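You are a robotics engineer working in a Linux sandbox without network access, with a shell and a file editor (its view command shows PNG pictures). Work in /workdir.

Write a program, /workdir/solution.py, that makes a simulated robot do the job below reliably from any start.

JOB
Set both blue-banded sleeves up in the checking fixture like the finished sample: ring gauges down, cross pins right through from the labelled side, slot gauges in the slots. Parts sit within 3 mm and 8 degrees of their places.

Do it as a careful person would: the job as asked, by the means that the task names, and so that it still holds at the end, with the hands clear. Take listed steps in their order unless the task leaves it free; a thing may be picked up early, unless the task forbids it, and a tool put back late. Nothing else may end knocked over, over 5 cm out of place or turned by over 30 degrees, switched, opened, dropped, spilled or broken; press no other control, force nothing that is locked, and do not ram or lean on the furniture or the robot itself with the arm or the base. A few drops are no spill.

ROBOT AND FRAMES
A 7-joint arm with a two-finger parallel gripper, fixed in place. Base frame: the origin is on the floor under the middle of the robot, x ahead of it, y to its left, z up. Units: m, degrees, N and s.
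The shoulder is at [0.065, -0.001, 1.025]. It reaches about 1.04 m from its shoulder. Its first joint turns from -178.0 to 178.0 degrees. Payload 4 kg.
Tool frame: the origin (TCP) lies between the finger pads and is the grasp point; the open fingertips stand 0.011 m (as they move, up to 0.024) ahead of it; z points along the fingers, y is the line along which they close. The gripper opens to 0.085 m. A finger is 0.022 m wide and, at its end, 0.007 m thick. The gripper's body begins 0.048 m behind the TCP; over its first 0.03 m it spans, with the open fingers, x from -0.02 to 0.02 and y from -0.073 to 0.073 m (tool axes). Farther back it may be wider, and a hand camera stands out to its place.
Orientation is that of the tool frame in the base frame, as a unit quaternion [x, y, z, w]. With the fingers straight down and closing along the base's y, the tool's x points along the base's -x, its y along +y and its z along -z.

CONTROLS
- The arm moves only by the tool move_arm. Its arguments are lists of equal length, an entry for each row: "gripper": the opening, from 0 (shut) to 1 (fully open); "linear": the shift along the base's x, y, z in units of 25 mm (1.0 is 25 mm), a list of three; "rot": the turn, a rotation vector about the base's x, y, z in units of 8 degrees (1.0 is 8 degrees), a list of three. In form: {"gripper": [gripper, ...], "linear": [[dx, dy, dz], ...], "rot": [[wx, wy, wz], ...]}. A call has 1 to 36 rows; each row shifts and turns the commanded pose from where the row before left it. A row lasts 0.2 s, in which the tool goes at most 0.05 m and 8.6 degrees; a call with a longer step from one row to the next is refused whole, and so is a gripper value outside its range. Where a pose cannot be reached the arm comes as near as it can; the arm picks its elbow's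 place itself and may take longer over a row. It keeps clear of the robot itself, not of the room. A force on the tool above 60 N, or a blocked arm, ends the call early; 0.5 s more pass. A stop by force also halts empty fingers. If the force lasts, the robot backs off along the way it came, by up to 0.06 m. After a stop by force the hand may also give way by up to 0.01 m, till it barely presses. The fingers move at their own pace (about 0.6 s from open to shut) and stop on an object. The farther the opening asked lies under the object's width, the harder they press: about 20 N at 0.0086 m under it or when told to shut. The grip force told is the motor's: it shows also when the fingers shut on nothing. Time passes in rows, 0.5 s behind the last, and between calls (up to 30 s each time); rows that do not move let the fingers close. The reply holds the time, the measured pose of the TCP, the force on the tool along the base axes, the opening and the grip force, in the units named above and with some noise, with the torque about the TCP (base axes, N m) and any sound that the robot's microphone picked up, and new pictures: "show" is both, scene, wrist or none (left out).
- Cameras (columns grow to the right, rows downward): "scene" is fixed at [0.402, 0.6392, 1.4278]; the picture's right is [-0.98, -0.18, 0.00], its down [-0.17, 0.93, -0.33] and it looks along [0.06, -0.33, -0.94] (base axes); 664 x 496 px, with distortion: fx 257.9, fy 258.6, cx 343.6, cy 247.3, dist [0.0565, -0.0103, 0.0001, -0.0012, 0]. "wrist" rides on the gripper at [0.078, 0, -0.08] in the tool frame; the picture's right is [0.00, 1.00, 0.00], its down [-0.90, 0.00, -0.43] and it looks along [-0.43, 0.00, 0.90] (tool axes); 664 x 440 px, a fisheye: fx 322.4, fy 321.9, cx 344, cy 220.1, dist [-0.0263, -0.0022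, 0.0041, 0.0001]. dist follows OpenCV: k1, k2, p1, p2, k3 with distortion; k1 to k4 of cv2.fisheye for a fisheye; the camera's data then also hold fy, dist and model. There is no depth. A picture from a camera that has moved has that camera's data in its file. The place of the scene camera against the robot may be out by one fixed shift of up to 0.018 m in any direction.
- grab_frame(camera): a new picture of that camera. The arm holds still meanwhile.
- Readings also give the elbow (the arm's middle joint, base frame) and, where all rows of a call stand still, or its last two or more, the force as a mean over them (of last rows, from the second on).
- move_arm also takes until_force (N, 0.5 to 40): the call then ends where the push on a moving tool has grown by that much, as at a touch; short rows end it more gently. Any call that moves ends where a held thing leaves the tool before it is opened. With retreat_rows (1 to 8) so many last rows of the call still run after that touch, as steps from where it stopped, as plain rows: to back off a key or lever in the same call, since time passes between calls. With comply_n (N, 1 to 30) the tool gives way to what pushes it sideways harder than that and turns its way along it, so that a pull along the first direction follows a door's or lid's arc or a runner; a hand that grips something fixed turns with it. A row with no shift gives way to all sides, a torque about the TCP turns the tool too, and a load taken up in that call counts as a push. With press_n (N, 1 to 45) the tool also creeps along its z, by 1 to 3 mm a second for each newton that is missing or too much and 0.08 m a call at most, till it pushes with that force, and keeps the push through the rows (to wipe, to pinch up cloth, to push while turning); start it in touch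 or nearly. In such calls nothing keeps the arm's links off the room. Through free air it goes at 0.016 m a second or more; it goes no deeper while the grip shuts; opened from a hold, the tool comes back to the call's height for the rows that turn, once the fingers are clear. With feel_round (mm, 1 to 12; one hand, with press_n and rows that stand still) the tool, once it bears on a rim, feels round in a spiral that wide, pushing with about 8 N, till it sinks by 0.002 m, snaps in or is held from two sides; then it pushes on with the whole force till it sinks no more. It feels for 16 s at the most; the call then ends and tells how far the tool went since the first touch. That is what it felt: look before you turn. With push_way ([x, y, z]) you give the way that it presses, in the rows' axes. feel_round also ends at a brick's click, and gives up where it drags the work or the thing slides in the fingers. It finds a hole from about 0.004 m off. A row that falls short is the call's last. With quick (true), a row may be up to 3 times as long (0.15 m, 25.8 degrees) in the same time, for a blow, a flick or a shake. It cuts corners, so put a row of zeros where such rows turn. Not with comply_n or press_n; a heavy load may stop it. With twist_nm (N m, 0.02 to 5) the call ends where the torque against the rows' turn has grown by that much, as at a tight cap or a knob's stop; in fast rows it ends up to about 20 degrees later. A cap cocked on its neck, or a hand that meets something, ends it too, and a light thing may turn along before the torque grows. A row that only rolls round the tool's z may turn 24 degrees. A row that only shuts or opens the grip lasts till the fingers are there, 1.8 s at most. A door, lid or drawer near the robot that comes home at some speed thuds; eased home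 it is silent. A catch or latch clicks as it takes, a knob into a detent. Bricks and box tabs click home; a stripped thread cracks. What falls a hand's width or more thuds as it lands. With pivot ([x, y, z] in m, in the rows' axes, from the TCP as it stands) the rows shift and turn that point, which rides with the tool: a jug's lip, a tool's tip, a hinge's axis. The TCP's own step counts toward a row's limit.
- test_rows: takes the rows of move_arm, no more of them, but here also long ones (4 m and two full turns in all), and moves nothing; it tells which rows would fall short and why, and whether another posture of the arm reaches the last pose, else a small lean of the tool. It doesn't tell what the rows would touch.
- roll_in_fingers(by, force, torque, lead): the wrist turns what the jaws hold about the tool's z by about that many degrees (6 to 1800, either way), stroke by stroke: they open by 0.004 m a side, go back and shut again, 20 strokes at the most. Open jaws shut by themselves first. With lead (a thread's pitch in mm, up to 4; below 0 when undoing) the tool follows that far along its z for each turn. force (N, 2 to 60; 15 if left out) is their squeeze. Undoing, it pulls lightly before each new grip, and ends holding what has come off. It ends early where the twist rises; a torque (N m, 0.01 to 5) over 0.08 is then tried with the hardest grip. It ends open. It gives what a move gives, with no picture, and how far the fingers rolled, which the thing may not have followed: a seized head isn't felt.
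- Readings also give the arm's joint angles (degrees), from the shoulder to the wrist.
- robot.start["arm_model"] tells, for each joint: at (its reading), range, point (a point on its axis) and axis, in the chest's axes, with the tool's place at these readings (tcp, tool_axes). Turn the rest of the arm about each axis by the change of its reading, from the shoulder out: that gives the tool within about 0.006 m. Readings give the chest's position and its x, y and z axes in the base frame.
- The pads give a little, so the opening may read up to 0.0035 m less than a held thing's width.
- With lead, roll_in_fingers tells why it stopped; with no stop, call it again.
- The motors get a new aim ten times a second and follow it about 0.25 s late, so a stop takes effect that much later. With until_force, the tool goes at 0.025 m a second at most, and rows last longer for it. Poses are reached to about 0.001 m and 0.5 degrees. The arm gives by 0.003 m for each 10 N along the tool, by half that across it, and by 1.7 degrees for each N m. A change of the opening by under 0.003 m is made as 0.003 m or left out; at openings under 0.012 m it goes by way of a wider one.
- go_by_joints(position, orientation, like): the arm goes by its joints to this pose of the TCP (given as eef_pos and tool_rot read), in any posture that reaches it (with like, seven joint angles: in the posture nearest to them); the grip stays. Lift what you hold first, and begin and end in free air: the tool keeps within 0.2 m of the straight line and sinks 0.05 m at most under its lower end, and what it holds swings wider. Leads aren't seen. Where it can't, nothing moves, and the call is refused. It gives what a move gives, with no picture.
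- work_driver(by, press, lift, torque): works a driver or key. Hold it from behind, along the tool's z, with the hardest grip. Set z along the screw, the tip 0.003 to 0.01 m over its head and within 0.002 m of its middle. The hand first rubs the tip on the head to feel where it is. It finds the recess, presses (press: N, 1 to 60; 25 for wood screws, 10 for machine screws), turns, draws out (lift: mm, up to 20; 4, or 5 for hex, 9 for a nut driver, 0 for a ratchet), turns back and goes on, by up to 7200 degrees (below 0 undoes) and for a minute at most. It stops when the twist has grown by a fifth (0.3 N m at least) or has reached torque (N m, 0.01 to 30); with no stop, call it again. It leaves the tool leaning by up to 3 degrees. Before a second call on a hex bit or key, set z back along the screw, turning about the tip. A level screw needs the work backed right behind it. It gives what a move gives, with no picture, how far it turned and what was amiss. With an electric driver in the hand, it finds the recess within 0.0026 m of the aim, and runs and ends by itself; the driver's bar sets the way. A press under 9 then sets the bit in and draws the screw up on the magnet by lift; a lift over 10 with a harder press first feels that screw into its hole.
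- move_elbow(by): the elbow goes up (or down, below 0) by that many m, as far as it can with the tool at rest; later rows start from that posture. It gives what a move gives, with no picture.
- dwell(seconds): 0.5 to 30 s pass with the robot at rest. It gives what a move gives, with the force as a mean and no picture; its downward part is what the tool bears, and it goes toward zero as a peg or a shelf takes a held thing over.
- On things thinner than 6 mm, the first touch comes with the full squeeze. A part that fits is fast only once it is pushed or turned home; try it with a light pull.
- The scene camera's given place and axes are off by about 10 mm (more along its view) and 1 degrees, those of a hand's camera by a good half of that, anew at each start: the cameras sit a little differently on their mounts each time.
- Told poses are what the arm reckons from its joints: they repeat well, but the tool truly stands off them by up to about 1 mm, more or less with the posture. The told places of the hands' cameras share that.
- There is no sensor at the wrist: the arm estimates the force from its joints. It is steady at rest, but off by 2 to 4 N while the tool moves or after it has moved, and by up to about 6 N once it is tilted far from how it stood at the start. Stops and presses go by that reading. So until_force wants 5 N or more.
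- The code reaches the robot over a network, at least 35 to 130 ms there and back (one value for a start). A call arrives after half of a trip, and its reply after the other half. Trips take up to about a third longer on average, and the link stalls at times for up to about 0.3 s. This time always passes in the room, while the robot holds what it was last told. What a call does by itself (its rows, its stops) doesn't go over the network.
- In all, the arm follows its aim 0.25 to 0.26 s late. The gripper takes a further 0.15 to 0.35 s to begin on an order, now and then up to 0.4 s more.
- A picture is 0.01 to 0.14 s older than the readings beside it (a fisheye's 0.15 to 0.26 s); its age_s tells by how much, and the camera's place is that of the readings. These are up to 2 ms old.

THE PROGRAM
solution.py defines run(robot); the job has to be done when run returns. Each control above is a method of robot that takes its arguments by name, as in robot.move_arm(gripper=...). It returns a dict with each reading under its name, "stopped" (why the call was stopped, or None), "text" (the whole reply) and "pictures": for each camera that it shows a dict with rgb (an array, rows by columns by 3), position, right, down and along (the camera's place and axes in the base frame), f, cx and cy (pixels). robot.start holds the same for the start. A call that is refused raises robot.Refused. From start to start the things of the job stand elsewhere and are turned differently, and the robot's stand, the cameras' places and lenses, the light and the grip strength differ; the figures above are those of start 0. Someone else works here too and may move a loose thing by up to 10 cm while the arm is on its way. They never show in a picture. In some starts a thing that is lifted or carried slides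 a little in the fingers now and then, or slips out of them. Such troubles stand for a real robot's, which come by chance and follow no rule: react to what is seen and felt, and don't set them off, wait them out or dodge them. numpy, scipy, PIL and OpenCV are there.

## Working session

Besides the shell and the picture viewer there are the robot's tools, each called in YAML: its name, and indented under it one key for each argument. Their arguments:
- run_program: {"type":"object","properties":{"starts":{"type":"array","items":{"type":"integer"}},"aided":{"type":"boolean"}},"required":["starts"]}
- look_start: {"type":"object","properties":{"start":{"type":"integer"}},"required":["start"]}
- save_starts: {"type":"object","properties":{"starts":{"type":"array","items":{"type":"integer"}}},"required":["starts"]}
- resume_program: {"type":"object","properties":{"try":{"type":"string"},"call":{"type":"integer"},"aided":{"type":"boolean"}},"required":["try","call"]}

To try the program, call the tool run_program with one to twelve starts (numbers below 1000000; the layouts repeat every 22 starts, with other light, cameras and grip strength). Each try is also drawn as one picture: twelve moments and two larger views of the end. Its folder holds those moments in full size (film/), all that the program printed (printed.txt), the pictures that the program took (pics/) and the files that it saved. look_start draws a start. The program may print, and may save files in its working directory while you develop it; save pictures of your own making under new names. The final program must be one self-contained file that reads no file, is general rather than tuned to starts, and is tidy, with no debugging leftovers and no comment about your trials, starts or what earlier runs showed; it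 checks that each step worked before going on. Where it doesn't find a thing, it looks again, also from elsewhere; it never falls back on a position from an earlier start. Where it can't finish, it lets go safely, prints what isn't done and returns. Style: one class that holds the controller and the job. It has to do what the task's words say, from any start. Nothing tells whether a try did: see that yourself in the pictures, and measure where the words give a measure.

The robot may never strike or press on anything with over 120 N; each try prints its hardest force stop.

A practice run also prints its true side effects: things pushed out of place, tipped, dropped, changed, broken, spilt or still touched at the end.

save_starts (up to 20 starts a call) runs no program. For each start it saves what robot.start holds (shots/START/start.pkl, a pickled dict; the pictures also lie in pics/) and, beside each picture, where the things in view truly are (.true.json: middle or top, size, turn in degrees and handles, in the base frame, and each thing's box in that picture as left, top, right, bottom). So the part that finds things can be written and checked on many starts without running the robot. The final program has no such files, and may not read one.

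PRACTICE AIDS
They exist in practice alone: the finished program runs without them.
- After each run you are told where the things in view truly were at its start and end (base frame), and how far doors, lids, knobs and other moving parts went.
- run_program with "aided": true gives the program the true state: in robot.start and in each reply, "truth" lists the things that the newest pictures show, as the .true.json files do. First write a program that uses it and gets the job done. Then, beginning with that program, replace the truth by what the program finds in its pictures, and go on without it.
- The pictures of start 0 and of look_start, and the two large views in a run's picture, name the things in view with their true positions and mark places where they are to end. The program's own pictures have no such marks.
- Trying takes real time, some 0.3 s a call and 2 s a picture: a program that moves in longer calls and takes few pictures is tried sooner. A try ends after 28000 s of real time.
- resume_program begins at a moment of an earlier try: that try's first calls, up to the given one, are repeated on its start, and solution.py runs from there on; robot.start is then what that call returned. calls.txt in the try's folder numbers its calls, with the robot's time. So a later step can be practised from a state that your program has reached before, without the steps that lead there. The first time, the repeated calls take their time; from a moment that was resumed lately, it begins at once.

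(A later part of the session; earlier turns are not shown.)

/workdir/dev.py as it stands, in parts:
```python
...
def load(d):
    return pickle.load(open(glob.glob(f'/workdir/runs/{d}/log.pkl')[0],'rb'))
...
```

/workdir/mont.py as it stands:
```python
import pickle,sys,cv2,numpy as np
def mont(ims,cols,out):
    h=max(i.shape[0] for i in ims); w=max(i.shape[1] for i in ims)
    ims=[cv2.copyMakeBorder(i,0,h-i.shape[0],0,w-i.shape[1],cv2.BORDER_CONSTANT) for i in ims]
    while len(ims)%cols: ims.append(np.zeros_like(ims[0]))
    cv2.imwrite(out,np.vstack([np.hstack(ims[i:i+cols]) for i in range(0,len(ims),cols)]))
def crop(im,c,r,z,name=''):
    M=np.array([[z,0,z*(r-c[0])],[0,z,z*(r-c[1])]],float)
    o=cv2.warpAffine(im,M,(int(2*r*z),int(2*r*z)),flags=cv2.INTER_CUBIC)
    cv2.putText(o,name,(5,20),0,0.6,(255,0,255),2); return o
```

```bash
cd /workdir && cat src/h_job.py x_flip.py
```

```text
    # ------------------------------------------------------------------------------------ handling

    def grips(self, part, hold):
        """The poses of the tool, in a part's frame, that take it by a hold, and how poor each is."""
        angles = grid(bearing(-part.pose[2, :3]) + np.arange(0, 360, 15), hold.tilts)
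        grips = np.array([shift(hold.height * UP) @ grip_turn(*pair) @ yaw(hold.roll) for pair in angles])
        grips = grips[(part.pose @ grips)[:, 2, 2] < -0.4]
        corners = grid((-11 * MM, 11 * MM), np.array([-1, 1]) * (hold.width / 2 + 8 * MM), [0], [1])
        bites = hold.bite
        for rows, floor in (((part.pose @ grips)[:, 2], underside(part) + 1.5 * MM), (grips[:, 2], hold.floor)):
            bites = np.minimum(bites, ((rows @ corners.T).min(1) - floor) / np.maximum(-rows[:, 2], 0.01))
        poor = 3 * (1 - bites / hold.bite) + 200 * (bites < 0) + 20 * abs((part.pose @ grips)[:, 2, 1])
        grips[:, :3, 3] += grips[:, :3, 2] * (bites - fingertip(hold.width))[:, None]
        return grips, poor

    def goals(self, part, station, grips, width):
        """For each grip the tool's pose that seats a part best, and its cost."""
        turns = PARTS[part.kind].turns
        seats = np.array([self.seat(part.kind, station) @ yaw(360 * turn / turns) for turn in range(turns)])
        tools = seats @ grips[:, None]
        costs = self.cost(tools, width + 0.016, part)
        if part.kind == GAUGE:
            # The hand has to be able to go on by a quarter turn, to find the slots.
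            costs = np.max([np.roll(costs, -more, 1) for more in range(turns // 4 + 2)], 0)
        if part is self.held:
            costs += 0.5 * np.tanh(abs(tools - self.tool)[..., :3, :3].sum((-1, -2)))
        return tools[np.arange(len(grips)), costs.argmin(1)], costs.min(1)

    def plan_grip(self, part, station, offset=(0, 0, 0)):
        """The hold and grip that suit both the part's place and its seat, or else serve to turn it over."""
        plans = []
        for hold in PARTS[part.kind].holds:
            grips, poor = self.grips(part, hold)
            for play, penalty in ((0.022, 0), (0.009, 2.5)) if len(grips) else ():
                tools = shift(offset) @ part.pose @ grips
                costs = poor + penalty + hold.penalty + self.cost(tools, hold.width + play, part)
                best = costs.argsort()[:120]
                regrip = FEASIBLE + 10 + landings(part.kind, grips[best], hold.width, np.arange(-55, 56, 5))[1].min(1)
                onward = self.goals(part, station, grips[best], hold.width)[1] if hold.final else regrip
                totals = costs[best] + np.where(onward < FEASIBLE, onward, regrip)
                best = best[totals.argmin()]
                plans.append(SimpleNamespace(total=totals.min(), cost=costs[best], hold=hold, grip=grips[best],
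                                             opening=hold.width + play))
        plan = min(plans, key=lambda plan: plan.total)
        dbg("plan", part.kind, round(plan.cost, 1), round(plan.total, 1), "open", plan.opening, plan.hold.height, "lean", angle_between((part.pose @ plan.grip)[:3, 2], -UP).round(), "heading", self.lean_and_heading(part.pose @ plan.grip)[1].round())
        return plan

    def plan_drag(self, part):
        """The tool's pose that best sets the shut fingertips on a part, its cost, and the way to freer bench."""
        skin, mark = place(part.pose, SKINS[part.kind]), mark_of(part)
        depth = cast([(part.pose, SHAPES[part.kind])], mark + UP, -UP[None])[0][0]
        top = mark + UP * (1 - depth if np.isfinite(depth) else skin[:, 2].max() - mark[2])
        angles = grid(np.arange(0, 360, 15), np.arange(-50, 51, 10))
        tools = np.array([shift(top) @ grip_turn(heading, tilt) @ shift([11 * MM * np.sign(tilt), 0, -fingertip(0)])
                          for heading, tilt in angles])
        costs = self.cost(tools, 0, part) + 0.1 * abs(angles[:, 1])
        ways = np.c_[np.r_[0.04 * circle(16), 0.07 * circle(16)], np.zeros(32)]
        unfit = self.unfit(skin[::5] + np.multiply.outer((0.25, 0.5, 0.75, 1), ways)[:, :, None], part).mean((0, 2))
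        dbg("drag plan", costs.min(), angles[costs.argmin()], ways[(unfit + 5 * length(ways)).argmin()])
        return tools[costs.argmin()], costs.min(), ways[(unfit + 5 * length(ways)).argmin()]

    def draw_clear(self, part, touch, way):
        """Presses lightly on a part that the fingers can't get round, and draws it along the bench."""
        self.opening = 0
        self.urge_to_drag -= 8
        self.travel(shift(0.04 * UP) @ touch)
        self.glide(shift(-4 * MM * UP) @ touch, 0.003, until_force=6)
        self.glide(shift(way) @ self.aim, 0.004, press_n=5, push_way=[0, 0, -1])
        self.glide(shift(0.05 * UP) @ self.aim)
        part.pose = shift(way) @ part.pose
        return self.lose(part, "had to be drawn clear")

    def confirm(self, part, views):
        """Measures a loose part afresh. Tells whether it lies as it was believed to."""
        before = part.pose
        self.best_fit(part, [before], views, on_the_level, (10, 6, 4, 3, 2), presumed=0.5)
        change = gap(before, part.pose)
        dbg("hover", part.kind, np.array([part.support, part.likeness]), change / ([MM] * 3 + [DEG] * 3))
        if not plausible(part, 0.55):
            self.refuted.append(place(before, PARTS[part.kind].mark * UP))
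            raise self.lose(part, "is no longer where it was")
        return length(change[:3]) < 4 * MM and length(change[3:]) < 6 * DEG

    def approach(self, part, station):
        """Goes over a part and makes sure that it is still there. Gives the plan for its grip."""
        if self.twisted():
            self.unwind()
        for _ in range(3):
            plan = self.plan_grip(part, station)
            if plan.cost + self.urge_to_drag > CRAMPED and not self.engaged(part):
                # Space that no view has looked through counts as taken, so more views may make room.
                self.confirm(part, self.look_round(mark_of(part)))
                plan, (touch, cost, way) = self.plan_grip(part, station), self.plan_drag(part)
                gain = plan.cost - self.plan_grip(part, station, way).cost - cost / 2
                if cost < IMPOSSIBLE and (gain + self.urge_to_drag > 6 or plan.cost > IMPOSSIBLE):
                    raise self.draw_clear(part, touch, way)
            if plan.cost > IMPOSSIBLE:
                raise Hopeless(f"a {part.kind} lies out of the hand's reach")
            self.opening = plan.opening
            self.travel(shift(0.07 * UP) @ part.pose @ plan.grip)
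            if self.confirm(part, [self.look()]):
                break
        return plan

    def grasp(self, part, station):
        """Takes a part. Tells whether the grip is fit for seating it."""
        plan = self.approach(part, station)
        hold, goal = plan.hold, part.pose @ plan.grip
        self.urge_to_drag += 6
        self.glide(shift((self.aim[2, 3] - goal[2, 3]) * UP) @ goal)
        if self.glide(shift(6 * MM * UP) @ goal, 0.005, until_force=10):
            self.glide(goal, 0.002, until_force=10)
        if length(goal[:3, 3] - self.tool[:3, 3]) > 2.5 * MM:
            self.shunned.append(goal)
            raise self.lose(part, "could not be reached with the fingers")
        self.set_fingers(0)
        dbg("shut", self.width, self.reply["grip_force"], (self.tool[:3, 3] - goal[:3, 3]) / MM)
        if not -4.5 * MM < self.width - hold.width < 2.5 * MM:
            self.set_fingers(hold.width + 0.022)
            self.shunned.append(goal)
            raise self.lose(part, "was not gripped properly")
        if part.kind == PIN:
            # The pads take the hexagonal handle by two of its edges, or roll it onto two flats.
            across = bearing(self.tool[:3, 1] @ part.pose[:3, :3])
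            part.pose = part.pose @ yaw(wrap(across - 30 * (self.width < 18.5 * MM), 60))
        centred = place(inverse(self.tool) @ part.pose, hold.height * UP)[1]
        part.grip = part.first_grip = shift([0, -centred, 0]) @ inverse(self.tool) @ part.pose
        part.width, part.notches, self.held, self.urge_to_drag = self.width, 0, part, 0
        # A finger that bears on something lifts the hand as it shuts, which leaves the grip shallow.
        return hold.final and length(goal[:3, 3] - self.tool[:3, 3]) < 4 * MM

    def check_grip(self, view, doubt=False):
        """Measures how the part sits in the fingers now: it may have slid down, or, in doubt, have tipped."""
        part, axes, slack = self.held, yaw(bearing(self.tool[:3, 1]) - 90)[:3, :3], 4 if doubt else 1
        centre = place(self.tool, (fingertip(self.width) - 8 * MM) * UP)
        first = self.tool @ part.first_grip
        poses = [shift(-drop * MM * UP) @ about(centre, turn(self.tool[:3, 1] * tip * DEG)) @ first
                 for drop in range(-3, 16, 3) for tip in (range(-24, 25, 8) if doubt else [0])]
        self.best_fit(part, [self.tool @ part.grip] + poses, [view], by((0.4 * slack, 1, 2), (0.3, slack, 0.3)),
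                      (5, 3, 2), axes, presumed=0.5)
        dbg("grip", part.kind, np.array([part.support, part.likeness]), gap(part.first_grip, inverse(self.tool) @ part.pose) / ([MM] * 3 + [DEG] * 3), self.width)
        if not plausible(part):
            if doubt:
                raise Mishap(f"a {part.kind} has shifted in the fingers")
            return self.check_grip(view, doubt=True)
        if part.kind == SLEEVE:
            notches = part.notches + self.notches(part, view)
            angle = notches.argmax()
            part.notches = np.roll(notches, -angle)
            part.pose, part.first_grip = part.pose @ yaw(angle), part.first_grip @ yaw(angle)
        part.grip = inverse(self.tool) @ part.pose

    def let_go(self):
        """Opens the fingers and lifts them clear; gives a view from before and one from after the lift."""
        self.held = None
        self.set_fingers(self.width + 0.016)
        close = self.look()
        self.glide(shift(0.07 * UP) @ self.aim)
        return [close, self.look()]

    def unfit(self, spots, part):
        """How poor points of the bench are as a place for a part: crowded, near the edge or hard to reach."""
        crowding = sum(self.heights(self.relief(part, margin * MM), spots) > 5 * MM for margin in (10, 30, 50, 70, 90))
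        return (crowding + 20 * np.maximum(abs(length((spots - self.shoulder)[..., :2]) - 0.52) - 0.06, 0)
                + 40 * np.maximum(-place(inverse(self.area), spots)[..., 1] - 0.1, 0))

    def put_down(self):
        """Sets the held part on a free patch of the bench, upright if the hand can lean so far."""
        part = self.held
        spots = place(self.area, grid(np.arange(-0.3, 0.31, 0.02), np.arange(-0.12, 0.13, 0.02), [0]))
        spot = spots[(self.unfit(spots, part) + length(spots - self.tool[:3, 3])).argmin()]
        tilts, opening = np.arange(-60, 61, 2), self.width + 0.016
        (heights,), (poor,) = landings(part.kind, inverse(part.grip)[None], opening, tilts)
        tools = np.array([[shift(spot + height * UP) @ grip_turn(heading, tilt) for height, tilt in zip(heights, tilts)]
                          for heading in range(0, 360, 15)])
        costs = poor + self.cost(shift(2 * MM * UP) @ tools, opening, part)
        if part.kind != PIN:
            # A part that lies is next taken from its top's side, so the hand needs room to lean there.
            axes = (tools @ part.grip)[..., :3, 2]
            takes = np.array([shift(spot + 0.03 * UP) @ grip_turn(heading, 54) for heading in bearing(-axes).ravel()])
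            costs += 20 * np.tanh(self.cost(takes, opening, part).reshape(costs.shape) / 40) * (abs(axes[..., 2]) < 0.5)
        goal = tools.reshape(-1, 4, 4)[costs.argmin()]
        dbg("put down", costs.min(), tilts[costs.min(0).argmin()], poor[costs.min(0).argmin()], "slope", 90 - angle_between((goal @ part.grip)[:3, 2], UP))
        self.shunned.append(goal)
        self.travel(shift(0.025 * UP) @ goal)
        self.glide(shift(-3 * MM * UP) @ goal, 0.002, until_force=6)
        self.lose(part, "was put down")
        self.let_go()

    # ------------------------------------------------------------------------------------- the job

    def goal(self, station):
        """The tool's pose that seats the held part."""
        tools, costs = self.goals(self.held, station, inverse(self.held.grip)[None], self.width)
        if costs[0] > FEASIBLE:
            raise Mishap(f"a {self.held.kind} has to be taken another way")
        return tools[0]

    def line_up(self, station, doubt):
        """Brings the held part before its seat, and measures both from there."""
        kind = self.held.kind
        for height in (0.045 * (kind == PIN), 0, 0, 0):
            back = shift(height * UP - self.way_in(kind, station) * (abs(PARTS[kind].stroke) + 0.022))
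            before = self.goal(station)
            self.travel(back @ before)
            view = self.look()
            self.check_grip(view, doubt)
            doubt = False
            if self.track_fixture([view]) and not height:
                change = gap(before, self.goal(station))
                if length(np.cross(change[:3], self.way_in(kind, station))) < 10 * MM and length(change[3:]) < 10 * DEG:
                    return
        raise Mishap(f"a {kind} could not be lined up")

    def find_slots(self):
        """Turns the gauge on the sleeve under a light push, pausing where it sinks, till its blades are in."""
        levels = [self.tool[2, 3]] * 2
        while len(levels) < 30 and levels[0] - levels[-1] < 2.5 * MM:
            angle = -1 if levels[-2] - levels[-1] > 0.6 * MM else 4
            self.follow([about(self.held.pose[:3, 3], yaw(angle)) @ self.aim], press_n=7, push_way=[0, 0, -1])
            levels.append(self.tool[2, 3])
            dbg("twist", (levels[0] - self.tool[2, 3]) / MM, self.reply["force"], self.reply["ft_torque"])
        self.glide(about(self.held.pose[:3, 3], yaw(-1)) @ self.aim)

    def push_home(self, station, aside):
        """Pushes the held part gently along its way in. Tells whether it got to its seat."""
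        part, way = self.held, self.way_in(self.held.kind, station)
        goal = shift(self.seat(part.kind, station)[:3, :2] @ aside) @ self.goal(station)
        start = min(abs(PARTS[part.kind].stroke) + 5 * MM, (goal - self.tool)[:3, 3] @ way)
        self.glide(shift(-way * start) @ goal, 0.008)
        self.settle(shift(-way * start) @ goal)
        # The fixture stands loose, so a pin is not pushed past its seat.
        end = 0 if part.kind == PIN else -3 * MM
        stops = np.r_[np.arange(start, start - 0.018, -0.002), np.arange(start - 0.018, end, -0.004)]
        stops = [*stops[stops > end], end]
        self.follow([shift(-way * stop) @ goal for stop in stops], until_force=PARTS[part.kind].force)
        dbg("pushed", (self.tool[:3, 3] - goal[:3, 3]) @ self.seat(part.kind, station)[:3, :3] / MM, self.reply["force"])
        for turning in (part.kind == GAUGE, False):
            view = self.look()
            self.track_fixture([view])
            self.check_grip(view)
            dbg("short", self.shortfall(part, station) / MM)
            home = self.seated(part, station, PARTS[part.kind].leeway)
            if home or not turning or not self.engaged(part):
                return home
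            self.find_slots()

    def set_part(self, kind, station):
        """Takes a part of a kind, seats it at a station and checks it there."""
        part = self.next_part(kind, station)
        if not self.grasp(part, station):
            raise Mishap(f"a {kind} has to be taken another way")
        if kind == SLEEVE:
            self.check_grip(self.look())
        for attempt, aside in enumerate(1.5 * MM * np.array([(0, 0), (0, 0), (0, -1), (0, 1), (1, 0), (-1, 0)])):
            if attempt or not np.isfinite(self.shortfall(part, station)):
                self.line_up(station, doubt=attempt > 0)
            if self.push_home(station, aside):
                views = self.let_go()
                self.track_fixture(views)
                return self.inspect(part, views)
            way = self.way_in(kind, station)
            back = abs(PARTS[kind].stroke) + 0.022 - (self.seat(kind, station) - part.pose)[:3, 3] @ way
            self.glide(shift(-way * back) @ self.aim, 0.005, until_force=15)
        self.doubtful = True
        raise Mishap(f"a {kind} would not go in")

    def check_all(self):
        """Looks over what is on the fixture from the labelled side. A pin vouches for the sleeve it goes through."""
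        views = [self.look_at(self.fixture.pose @ shift([0.04 * side, 0, 0.04]), (0.06 * side, -0.09, 0.19), 40 * side)
                 for side in (-1, 1)]
        if self.track_fixture(views):
            undone = self.undone()
            for kind, station in product(ORDER, STATIONS):
                for part in self.all_of(kind) if kind != SLEEVE or (PIN, station) in undone else ():
                    if np.isfinite(self.shortfall(part, station)):
                        self.inspect(part, views)
            self.doubtful = False

    def free_hand(self):
        if self.held and self.engaged(self.held):
            self.let_go()
        elif self.held:
            self.put_down()

    def step(self):
        """Does the next thing that the job needs. Tells whether it is finished."""
        self.free_hand()
        if not self.ready:
            self.get_bearings()
        for kind in ORDER:
            while len(self.all_of(kind)) < 2:
                self.hunt(kind)
        if self.doubtful:
            self.check_all()
        elif self.undone():
            self.set_part(*self.undone()[0])
            self.doubtful |= not self.undone()
        return not self.doubtful and not self.undone()

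    def attempt(self, action):
        """Gives what an action gives, or reports the trouble that ended it."""
        try:
            return action()
        except Hopeless as trouble:
            print(f"Giving up: {trouble}.")
            return True
        except (Mishap, self.robot.Refused, ArithmeticError, ValueError, cv2.error) as trouble:
            print(f"Trouble: {trouble}.")
            dbg("TROUBLE", trouble if isinstance(trouble, Mishap) else __import__("traceback").format_exc())
            return False

    def lower_and_let_go(self):
        if self.held:
            self.glide(shift((self.bench - self.aim[2, 3]) * UP) @ self.aim, 0.004, until_force=6)
            self.let_go()

    def run(self):
        for _ in range(60):
            if self.attempt(self.step):
                break
        for action in (self.free_hand, self.lower_and_let_go, self.rise):
            self.attempt(action)
        missing = [f"{station} {kind}" for kind, station in self.undone()]
        print(f"Not done: {', '.join(missing)}." if missing else "Both sleeves are set up.")


def run(robot):
    Job(robot).run()


class Flipper(Job):
    """Development only: stands the first sleeve on its head before the job begins."""
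    flipping, flipped = False, False
    def confirm(self, part, views):
        return True if self.flipping else super().confirm(part, views)
    def set_part(self, kind, station):
        if not self.flipped:
            self.flipping = self.flipped = True
            part = self.next_part(kind, station)
            other = [p for p in self.all_of(kind) if p is not part][0]
            for n in range(4):
                if part.pose[2, 2] < -0.9: break
                part.pose = part.pose @ about(29 * MM * UP, pitch(180))
                self.grasp(part, station)
                self.put_down()
                self.hunt(kind)
                part = [p for p in self.all_of(kind) if p is not other][0]
                dbg("FLIP", n, part.pose[:3, 2])
                if abs(part.pose[2, 2]) > 0.9: break
            self.flipping = False
        return super().set_part(kind, station)


def run(robot):
    job = Flipper(robot)
    for _ in range(14):
        job.attempt(job.step)
        if len(job.undone()) <= 6: break
    print(job.undone()[0])
```

```bash
cd /workdir && cat src/a_geo.py | head -150; cat dev.py; cat rec.py
```

```text
"""Sets two sleeves up in the checking fixture, each with its ring gauge, cross pin and slot gauge.

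Everything is found with the wrist camera, by matching solid models of the parts to its pictures.
Poses are 4 x 4 matrices in the base frame. A part's z is its axis, toward its top or its tip.
"""
from itertools import combinations, product
from types import SimpleNamespace

import cv2
import numpy as np
from scipy.spatial.transform import Rotation

MM = 1e-3
DEG = np.pi / 180
UP = np.array([0.0, 0.0, 1.0])


# ---------------------------------------------------------------------------------------- geometry

def length(v):
    return np.linalg.norm(v, axis=-1)


def unit(v):
    return v / (length(v)[..., None] + 1e-12)


def wrap(angle, period=360):
    return (angle + period / 2) % period - period / 2


def bearing(v):
    return np.arctan2(v[..., 1], v[..., 0]) / DEG


def angle_between(a, b):
    return np.arccos(np.clip((unit(a) * unit(b)).sum(-1), -1, 1)) / DEG


def shift(vector):
    pose = np.eye(4)
    pose[:3, 3] = vector
    return pose


def turn(vector):
    pose = np.eye(4)
    pose[:3, :3] = cv2.Rodrigues(np.asarray(vector, float))[0]
    return pose


def yaw(angle):
    return turn([0, 0, angle * DEG])


def pitch(angle):
    return turn([0, angle * DEG, 0])


def swing(a, b):
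    """The shortest turn that takes direction a to direction b."""
    return turn(unit(np.cross(a, b) + [1e-9, 0, 0]) * angle_between(a, b) * DEG)


def about(point, rotation):
    return shift(point) @ rotation @ shift(-point)


def inverse(pose):
    return np.linalg.inv(pose)


def place(pose, points):
    return np.asarray(points) @ pose[:3, :3].T + pose[:3, 3]


def gap(a, b):
    """The shift and the rotation vector that lead from pose a to pose b."""
    return np.r_[b[:3, 3] - a[:3, 3], Rotation.from_matrix(b[:3, :3] @ a[:3, :3].T).as_rotvec()]


def nudged(pose, change):
    return shift(change[:3]) @ about(pose[:3, 3], turn(change[3:])) @ pose


def steps(start, goal, step):
    """Poses on the straight way to a goal, a step or a few degrees apart."""
    way = gap(start, goal)
    count = int(max(length(way[:3]) / step, length(way[3:]) / (4 * DEG)) + 0.99)
    return [nudged(start, way * (row + 1) / count) for row in range(count)]


def circle(count):
    angles = np.linspace(0, 2 * np.pi, count, endpoint=False)
    return np.c_[np.cos(angles), np.sin(angles)]


def grid(*axes):
    return np.stack(np.meshgrid(*axes, indexing="ij"), -1).reshape(-1, len(axes))


def crossing(eyes, ways, weights, damping=1e-9):
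    """The point that lies nearest to all the lines."""
    across = (np.eye(3) - ways[:, :, None] * ways[:, None]) * np.asarray(weights)[:, None, None]
    return np.linalg.solve(across.sum(0) + np.eye(3) * damping, np.einsum("nij,nj->i", across, eyes))


# ------------------------------------------------------------------------------------------ solids

NOTHING, BENCH, STEEL, DARK, ORANGE, GREEN, BLUE, HAND = range(8)


def drum(radii, low, high, paint, bore=0.0, x=0.0, trust=1.0):
    """A cylinder, tube or cone, measured in mm. Trust is the weight of its edges in a fit."""
    return SimpleNamespace(corners=None, radii=np.ones(2) * radii * MM, bore=bore * MM, at=np.array([x * MM, 0]),
                           z=np.array([low, high]) * MM, paint=paint, trust=trust)


def prism(corners, low, high, paint):
    corners = np.array(corners) * MM
    sides = np.roll(corners, -1, 0) - corners
    normals = unit(sides[:, ::-1] * [1, -1])
    return SimpleNamespace(corners=corners, normals=normals, offsets=(normals * corners).sum(1), bore=0.0,
                           z=np.array([low, high]) * MM, paint=paint, trust=1.0)


def box(x, y, low, high, paint):
    return prism([(-x, -y), (x, -y), (x, y), (-x, y)], low, high, paint)


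def pierce(solid, eyes, ways):
    """How far each ray runs to the solid, and the face it meets: 0 an end, -1 the bore, above 0 a side."""
    ends = (solid.z - eyes[..., 2:]) / (ways[:, 2:] + 1e-12)
    if solid.corners is None:
        aside, square = eyes[..., :2] - solid.at, (ways[:, :2] ** 2).sum(1) + 1e-12
        closest = -(ways[:, :2] * aside).sum(1) / square

        def through(radius):
            half = closest ** 2 - ((aside ** 2).sum(-1) - radius ** 2) / square
            half = np.where(half > 0, np.sqrt(np.abs(half)), np.nan)
            return closest - half, closest + half

        (near, far), side = through(np.interp(eyes[..., 2] + closest * ways[:, 2], solid.z, solid.radii)), 1
    else:
        slope = ways[:, :2] @ solid.normals.T + 1e-12
        hits = (solid.offsets - eyes[..., :2] @ solid.normals.T) / slope
        entries = np.where(slope < 0, hits, -np.inf)
        near, far, side = entries.max(1), np.where(slope > 0, hits, np.inf).min(1), 1 + entries.argmax(1)
    face = np.where(near > ends.min(1), side, 0)
    near, far = np.maximum(near, ends.min(1)), np.minimum(far, ends.max(1))
import glob,pickle,sys,time,os
exec(''.join(open(f).read() for f in sorted(glob.glob('/workdir/src/*.py'))).replace('if calibrate:','if np.any(calibrate):'))
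from mont import *
np.set_printoptions(suppress=True,precision=2,linewidth=200)
def dbg(*a): pass
NS=SimpleNamespace
KIND={'checking fixture':FIXTURE,'blue-banded sleeve':SLEEVE,'ring gauge':RING,'cross pin':PIN,'slot gauge':GAUGE}
def load(d):
    return pickle.load(open(glob.glob(f'/workdir/runs/{d}/log.pkl')[0],'rb'))
def true_pose(u):
    k=KIND[u['name']]; c=np.array(u['centre'],float); T=yaw(u['yaw'])
    if k==PIN: return shift(c+[0,0,.00066 if c[2]<.744 else 0])@T@turn([-np.pi/2,0,0])@shift([0,0,-.022])
    return shift(c-[0,0,u['size'][2]/2 if c[2]>.769 else c[2]-.735])@T
def true_things(T): return [NS(kind=KIND[u['name']],pose=true_pose(u)) for u in T if u['name'] in KIND]
def getview(j,o):
    j.read(o); v=j.new_view(); v.rgb=o['pictures']['wrist']['rgb']; v.truth=o.get('truth'); return v
def draw(j,v,things,r=None,size=330,name='',found=True,c3=None):
    cam=v.tool@j.mount; c3=things[0].pose[:3,3] if c3 is None else c3; c=project(v.lens,place(inverse(cam),c3))
    if r is None: r=0.065*322/length(c3-cam[:3,3])
    z=size/2/r; M=np.array([[z,0,z*(r-c[0])],[0,z,z*(r-c[1])]],float)
    o=cv2.warpAffine(np.clip(v.image[:,:,::-1]*200,0,255).astype(np.uint8),M,(size,size),flags=cv2.INTER_CUBIC)
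    for t in things:
        e=find_edges(v,cam,t.pose,SHAPES[t.kind],j.surroundings(t,v),2)
        for p in (e.pixels-c+r)*z: cv2.circle(o,(int(p[0]*16),int(p[1]*16)),12,(255,0,255),-1,cv2.LINE_AA,4)
    cv2.putText(o,str(name),(5,18),0,0.5,(0,0,255),1); return o
def flat(t): return np.array([20*MM,20*MM,0,0,0,0.5 if t.kind in(FIXTURE,PIN) else 0])
def views_of(d,calls,mount=None,bench=0.735):
    L=load(d); j=Job(NS(start=L[0][2])); j.bench=bench
    V=[getview(j,L[i][2]) for i in calls]
    return j,V,L
def replay(d,upto=None,quiet=True):
    """Runs the present code on the logged replies while its calls match in number."""
    L=load(d)
    class R:
        start=L[0][2]; Refused=KeyError; i=0
        def move_arm(s,**kw):
            s.i+=1
            if s.i>(upto or len(L)-1): raise StopIteration
            return L[s.i][2]
    R.go_by_joints=R.move_arm
    j=Job(R()); j.all=[]; nv=j.new_view
    def new_view():
        v=nv(); v.call=j.robot.i; j.all.append(v); return v
    j.new_view=new_view
    try: j.run()
    except StopIteration: pass
    return j,L
def state(d,call):
    L=load(d); j=Job(NS(start=L[0][2])); j.__dict__.update(pickle.load(open(f'/workdir/states/{d}_{call}.pkl','rb'))); return j,L


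# ---- development trailer
import pickle as _pk, traceback as _tb, builtins as _bi
class _Rec:
    def __init__(s,r): s._r=r; s.start=r.start; s.Refused=r.Refused; s.log=[('start',{},r.start)]
    def __getattr__(s,n):
        f=getattr(s._r,n)
        def g(**kw):
            o=f(**kw); s.log.append((n,kw,o)); return o
        return g
np.set_printoptions(suppress=True,precision=2,linewidth=200,legacy='1.25')
_run=run
def run(robot):
    global dbg
    r=_Rec(robot); f=open('dbg.txt','w')
    def dbg(*a): _bi.print('[%d %.0fs]'%(len(r.log)-1,r.log[-1][2].get('time_s',0)),*a,file=f,flush=True)
    try: _run(r)
    except Exception: _tb.print_exc(); _tb.print_exc(file=f)
    finally: _pk.dump(r.log,open('log.pkl','wb'))
```

```bash
cd /workdir && cat > t30.py <<'E'
from dev import *
L=load('025_start54')
for i in range(29,38):
    o=L[i][2]; print(i,L[i][0],np.array(o['eef_pos'])*1000,Rotation.from_quat(o['tool_rot']).as_matrix()[:,2],np.array(o['elbow'])*1000,o['joint angles'],o['stopped'],o['force'])
E
python t30.py; ls runs/025_start54 runs/025_start54/film; grep -n -E "WRIST_TO_TCP|FOREARM|UPPER_ARM" src/*.py | head -4; grep -n -A22 "def hand_hull" src/*.py; ls shots | head -50; cat shots/10/pics/000_scene.true.json | python -c "
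import json,sys
for u in json.load(sys.stdin): print(u)" | cut -c1-250
```

```text
29 move_arm [393.6 688.3 786.2] [ 0.49  0.09 -0.86] [ 205.  369. 1167.] [69.3, 70.5, -17.3, 42.7, 50.1, 62.2, 94.9] None [0.3, -1.4, 1.7]
30 move_arm [462.3 240.8 786.1] [-0.73  0.43 -0.53] [ 470.   -57.1 1103. ] [-6.9, 79.9, -44.6, 57.7, 2.1, 91.4, 127.8] None [-1.0, 1.2, -1.4]
31 move_arm [468.9 241.5 779.6] [-0.71  0.43 -0.56] [ 470.1  -55.9 1102.8] [-6.8, 79.9, -44.6, 57.4, 2.9, 90.4, 128.7] stopped in row 12: the arm was blocked (forearm on something outside); the commanded pose is now the measured one [0.4, 2.2, -2.7]
32 move_arm [468.5 241.3 780.8] [-0.72  0.42 -0.55] [ 470.1  -55.1 1103. ] [-6.7, 79.9, -44.6, 57.2, 2.8, 90.7, 128.6] None [0.7, 2.2, -0.6]
33 move_arm [468.5 241.3 780.8] [-0.72  0.42 -0.55] [ 470.1  -55.1 1103. ] [-6.7, 79.9, -44.6, 57.2, 2.8, 90.7, 128.6] None [0.7, 2.2, -0.6]
34 move_arm [467.6 241.1 849.2] [-0.72  0.42 -0.55] [ 458.   -60.8 1146.8] [-7.6, 73.7, -46.5, 58.8, 0.3, 94.3, 125.0] None [-1.1, 1.3, -1.8]
35 move_arm [467.6 241.4 848.5] [-0.72  0.42 -0.55] [ 457.8  -60.  1146.9] [-7.6, 73.8, -46.5, 58.7, 0.3, 94.3, 125.0] None [-1.1, 1.4, -1.8]
36 move_arm [ 467.7  241.4 1024.6] [-0.72  0.42 -0.55] [ 423.   -53.1 1231. ] [-7.0, 61.3, -51.0, 51.1, -7.1, 109.2, 114.6] None [-0.5, 1.8, -1.4]
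37 go_by_joints [ 472.6  244.3 1055. ] [-0.  0. -1.] [ 211.1   75.9 1410. ] [28.5, 23.7, -2.9, 74.7, 0.9, 81.6, -0.5] None [1.2, 1.2, 0.0]
runs/025_start54:
calls.txt
dbg.txt
film
film.png
log.pkl
pics
printed.txt
solution.py

runs/025_start54/film:
00_0s.png
01_20s.png
02_33s.png
03_53s.png
04_87s.png
05_115s.png
06_137s.png
07_167s.png
08_210s.png
09_259s.png
10_288s.png
11_326s.png
src/b_models.py:18:UPPER_ARM, FOREARM, WRIST_TO_TCP, FULL_OPENING = 0.4208, 0.3144, 0.3095, 0.085
src/e_move.py:81:        ahead = unit(self.tool[:3, 3] - WRIST_TO_TCP * self.tool[:3, 2] - self.shoulder)
src/e_move.py:115:        wrist = tools[..., :3, 3] - WRIST_TO_TCP * fingers - self.shoulder
src/e_move.py:117:        opening = np.arccos(np.clip((FOREARM ** 2 + span ** 2 - UPPER_ARM ** 2) / (2 * FOREARM * span), -1, 1))
src/b_models.py:104:def hand_hull(width):
src/b_models.py-105-    """Points on the outside of the hand: fingers, knuckles, palm, camera, housing and wrist."""
src/b_models.py-106-    half, tip = width / MM / 2, fingertip(width) / MM
src/b_models.py-107-    both = (-1, 1)
src/b_models.py-108-    return MM * np.concatenate([
src/b_models.py-109-        grid((-11, 0, 11), np.outer(both, (half + 2, half + 8)).ravel(), [tip]),
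src/b_models.py-110-        grid((-9, 0, 9), np.multiply(both, half + 16), [tip - 7]),
src/b_models.py-111-        grid((-14, 14), np.multiply(both, half + 30), [tip - 42]),
src/b_models.py-112-        grid((-20, 0, 20), np.linspace(-70, 70, 7), (-52, -85)),
src/b_models.py-113-        grid((55, 85, 112), np.linspace(-45, 45, 5), (-62, -110)),
src/b_models.py-114-        grid((-85, -60), np.linspace(-38, 38, 4), (-105, -132, -160)),
src/b_models.py-115-        *(np.c_[np.interp(z, (-130, -68), (48, 40)) * circle(12), np.full(12, z)] for z in range(-200, -67, 33))])
src/b_models.py-116-
src/b_models.py-117-
src/b_models.py-118-def grip_turn(heading, tilt=0):
src/b_models.py-119-    """Fingers down and the camera's side toward the heading; a tilt swings the fingers to that side."""
src/b_models.py-120-    return yaw(heading) @ turn([np.pi, 0, 0]) @ pitch(tilt)
src/b_models.py-121-
src/b_models.py-122-
src/b_models.py-123-def landings(kind, grips, width, tilts):
src/b_models.py-124-    """For each grip and tilt of the hand: the TCP's height when a part is set down, and how poorly it then lands."""
src/b_models.py-125-    ups = np.array([grip_turn(0, tilt)[2, :3] for tilt in tilts])
src/b_models.py-126-    own_ups = ups @ np.swapaxes(grips[:, :3, :3], 1, 2)
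0
1
10
11
12
13
14
15
16
17
18
19
2
3
4
5
6
7
8
9
time_s
things
```

```bash
cd /workdir && ls shots/10 shots/10/pics; python - <<'E'
import json,glob
for s in range(20):
    f=glob.glob(f'/workdir/shots/{s}/pics/*scene.true.json')
    d=json.load(open(f[0]))
    if s==10:
        for u in d['things']: print(u)
    for u in d['things']:
        if 'ompar' in u['name'] or 'emag' in u['name'] or u['name']=='checking fixture': print(s,u['name'],u.get('centre'),u.get('size'),u.get('yaw'))
E
```

```text
shots/10:
pics
start.pkl

shots/10/pics:
000_scene.json
000_scene.png
000_scene.true.json
000_wrist.json
000_wrist.png
000_wrist.true.json
1 checking fixture [0.587, 0.332, 0.768] [0.19, 0.07, 0.066] -45.0
2 checking fixture [0.45, 0.37, 0.768] [0.19, 0.07, 0.066] -90.0
3 checking fixture [0.551, 0.439, 0.768] [0.19, 0.07, 0.066] -45.0
4 checking fixture [0.622, 0.226, 0.768] [0.19, 0.07, 0.066] -45.0
5 checking fixture [0.551, 0.439, 0.768] [0.19, 0.07, 0.066] -45.0
6 checking fixture [0.587, 0.262, 0.768] [0.19, 0.07, 0.066] -45.0
9 checking fixture [0.622, 0.226, 0.768] [0.19, 0.07, 0.066] -45.0
{'name': 'ring gauge', 'centre': [0.556, 0.447, 0.744], 'size': [0.056, 0.056, 0.018], 'yaw': 0.0, 'tilt': 0, 'foot_top_z': [0.735, 0.753], 'box': [309, 259, 336, 285]}
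{'name': 'blue-banded sleeve', 'centre': [0.398, 0.688, 0.764], 'size': [0.034, 0.034, 0.058], 'yaw': 134.0, 'tilt': 0, 'foot_top_z': [0.735, 0.793], 'box': [222, 400, 259, 438]}
{'name': 'cross pin', 'centre': [0.305, 0.524, 0.743], 'size': [0.02, 0.078, 0.017], 'yaw': 130.0, 'tilt': 0, 'foot_top_z': [0.735, 0.752], 'box': [344, 391, 396, 414]}
{'name': 'slot gauge', 'centre': [0.436, 0.612, 0.75], 'size': [0.034, 0.034, 0.031], 'yaw': 125.0, 'tilt': 0, 'foot_top_z': [0.735, 0.766], 'box': [269, 356, 291, 380]}
{'name': 'ring gauge', 'centre': [0.49, 0.338, 0.744], 'size': [0.056, 0.056, 0.018], 'yaw': -133.0, 'tilt': 0, 'foot_top_z': [0.735, 0.753], 'box': [369, 255, 395, 280]}
{'name': 'blue-banded sleeve', 'centre': [0.312, 0.237, 0.764], 'size': [0.034, 0.034, 0.058], 'yaw': -138.0, 'tilt': 0, 'foot_top_z': [0.735, 0.793], 'box': [472, 282, 504, 314]}
{'name': 'cross pin', 'centre': [0.264, 0.356, 0.743], 'size': [0.02, 0.078, 0.017], 'yaw': 106.0, 'tilt': 0, 'foot_top_z': [0.735, 0.752], 'box': [439, 343, 487, 377]}
{'name': 'slot gauge', 'centre': [0.402, 0.133, 0.75], 'size': [0.034, 0.034, 0.031], 'yaw': 178.0, 'tilt': 0, 'foot_top_z': [0.735, 0.766], 'box': [470, 239, 488, 257]}
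{'name': 'setting master', 'centre': [0.56, -0.04, 0.765], 'size': [0.025, 0.025, 0.06], 'yaw': 180.0, 'tilt': 0, 'foot_top_z': [0.735, 0.795], 'box': [465, 166, 483, 190]}
{'name': 'comparator head', 'centre': [0.763, 0.1, 0.922], 'handles': [[0.662, 0.1, 0.925]], 'moves': 'slides', 'axis': [0.0, 0.0, -1.0], 'now': 0.0003, 'shut_open': [0.0, 0.042], 'box': [364, 84, 428, 135]}
{'name': 'bore plug', 'centre': [0.545, 0.2, 0.753], 'size': [0.03, 0.03, 0.036], 'yaw': 180.0, 'tilt': 0, 'foot_top_z': [0.735, 0.771], 'box': [405, 216, 418, 231]}
{'name': 'bore plug', 'centre': [0.565, 0.235, 0.753], 'size': [0.03, 0.03, 0.036], 'yaw': 180.0, 'tilt': 0, 'foot_top_z': [0.735, 0.771], 'box': [388, 217, 401, 232]}
{'name': 'comparator power button', 'centre': [0.742, -0.006, 0.79], 'handles': [[0.742, -0.006, 0.796]], 'moves': 'slides', 'axis': [0.0, 0.0, -1.0], 'now': -0.0, 'shut_open': [0.0, 0.004], 'box': [413, 141, 420, 147]}
{'name': 'comparator zero button', 'centre': [0.742, -0.062, 0.79], 'handles': [[0.742, -0.062, 0.796]], 'moves': 'slides', 'axis': [0.0, 0.0, -1.0], 'now': -0.0, 'shut_open': [0.0, 0.004], 'box': [427, 135, 434, 142]}
{'name': 'pulse button', 'centre': [0.655, 0.292, 0.81], 'handles': [[0.655, 0.292, 0.816]], 'moves': 'slides', 'axis': [0.0, 0.0, -1.0], 'now': -0.0, 'shut_open': [0.0, 0.004], 'box': [348, 191, 359, 199]}
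{'name': 'demagnetiser power switch', 'centre': [0.73, 0.292, 0.816], 'handles': [[0.73, 0.292, 0.823]], 'moves': 'turns', 'axis': [0.0, 0.0, -1.0], 'pivot': [0.73, 0.292, 0.805], 'now': 0.0, 'shut_open': [0.0, 60.0], 'box': [328, 168, 341, 183]}
10 comparator head [0.763, 0.1, 0.922] None None
10 comparator power button [0.742, -0.006, 0.79] None None
10 comparator zero button [0.742, -0.062, 0.79] None None
10 demagnetiser power switch [0.73, 0.292, 0.816] None None
11 checking fixture [0.622, 0.156, 0.768] [0.19, 0.07, 0.066] -45.0
12 checking fixture [0.587, 0.332, 0.768] [0.19, 0.07, 0.066] -45.0
14 checking fixture [0.552, 0.156, 0.768] [0.19, 0.07, 0.066] -45.0
19 checking fixture [0.622, 0.226, 0.768] [0.19, 0.07, 0.066] -45.0
```

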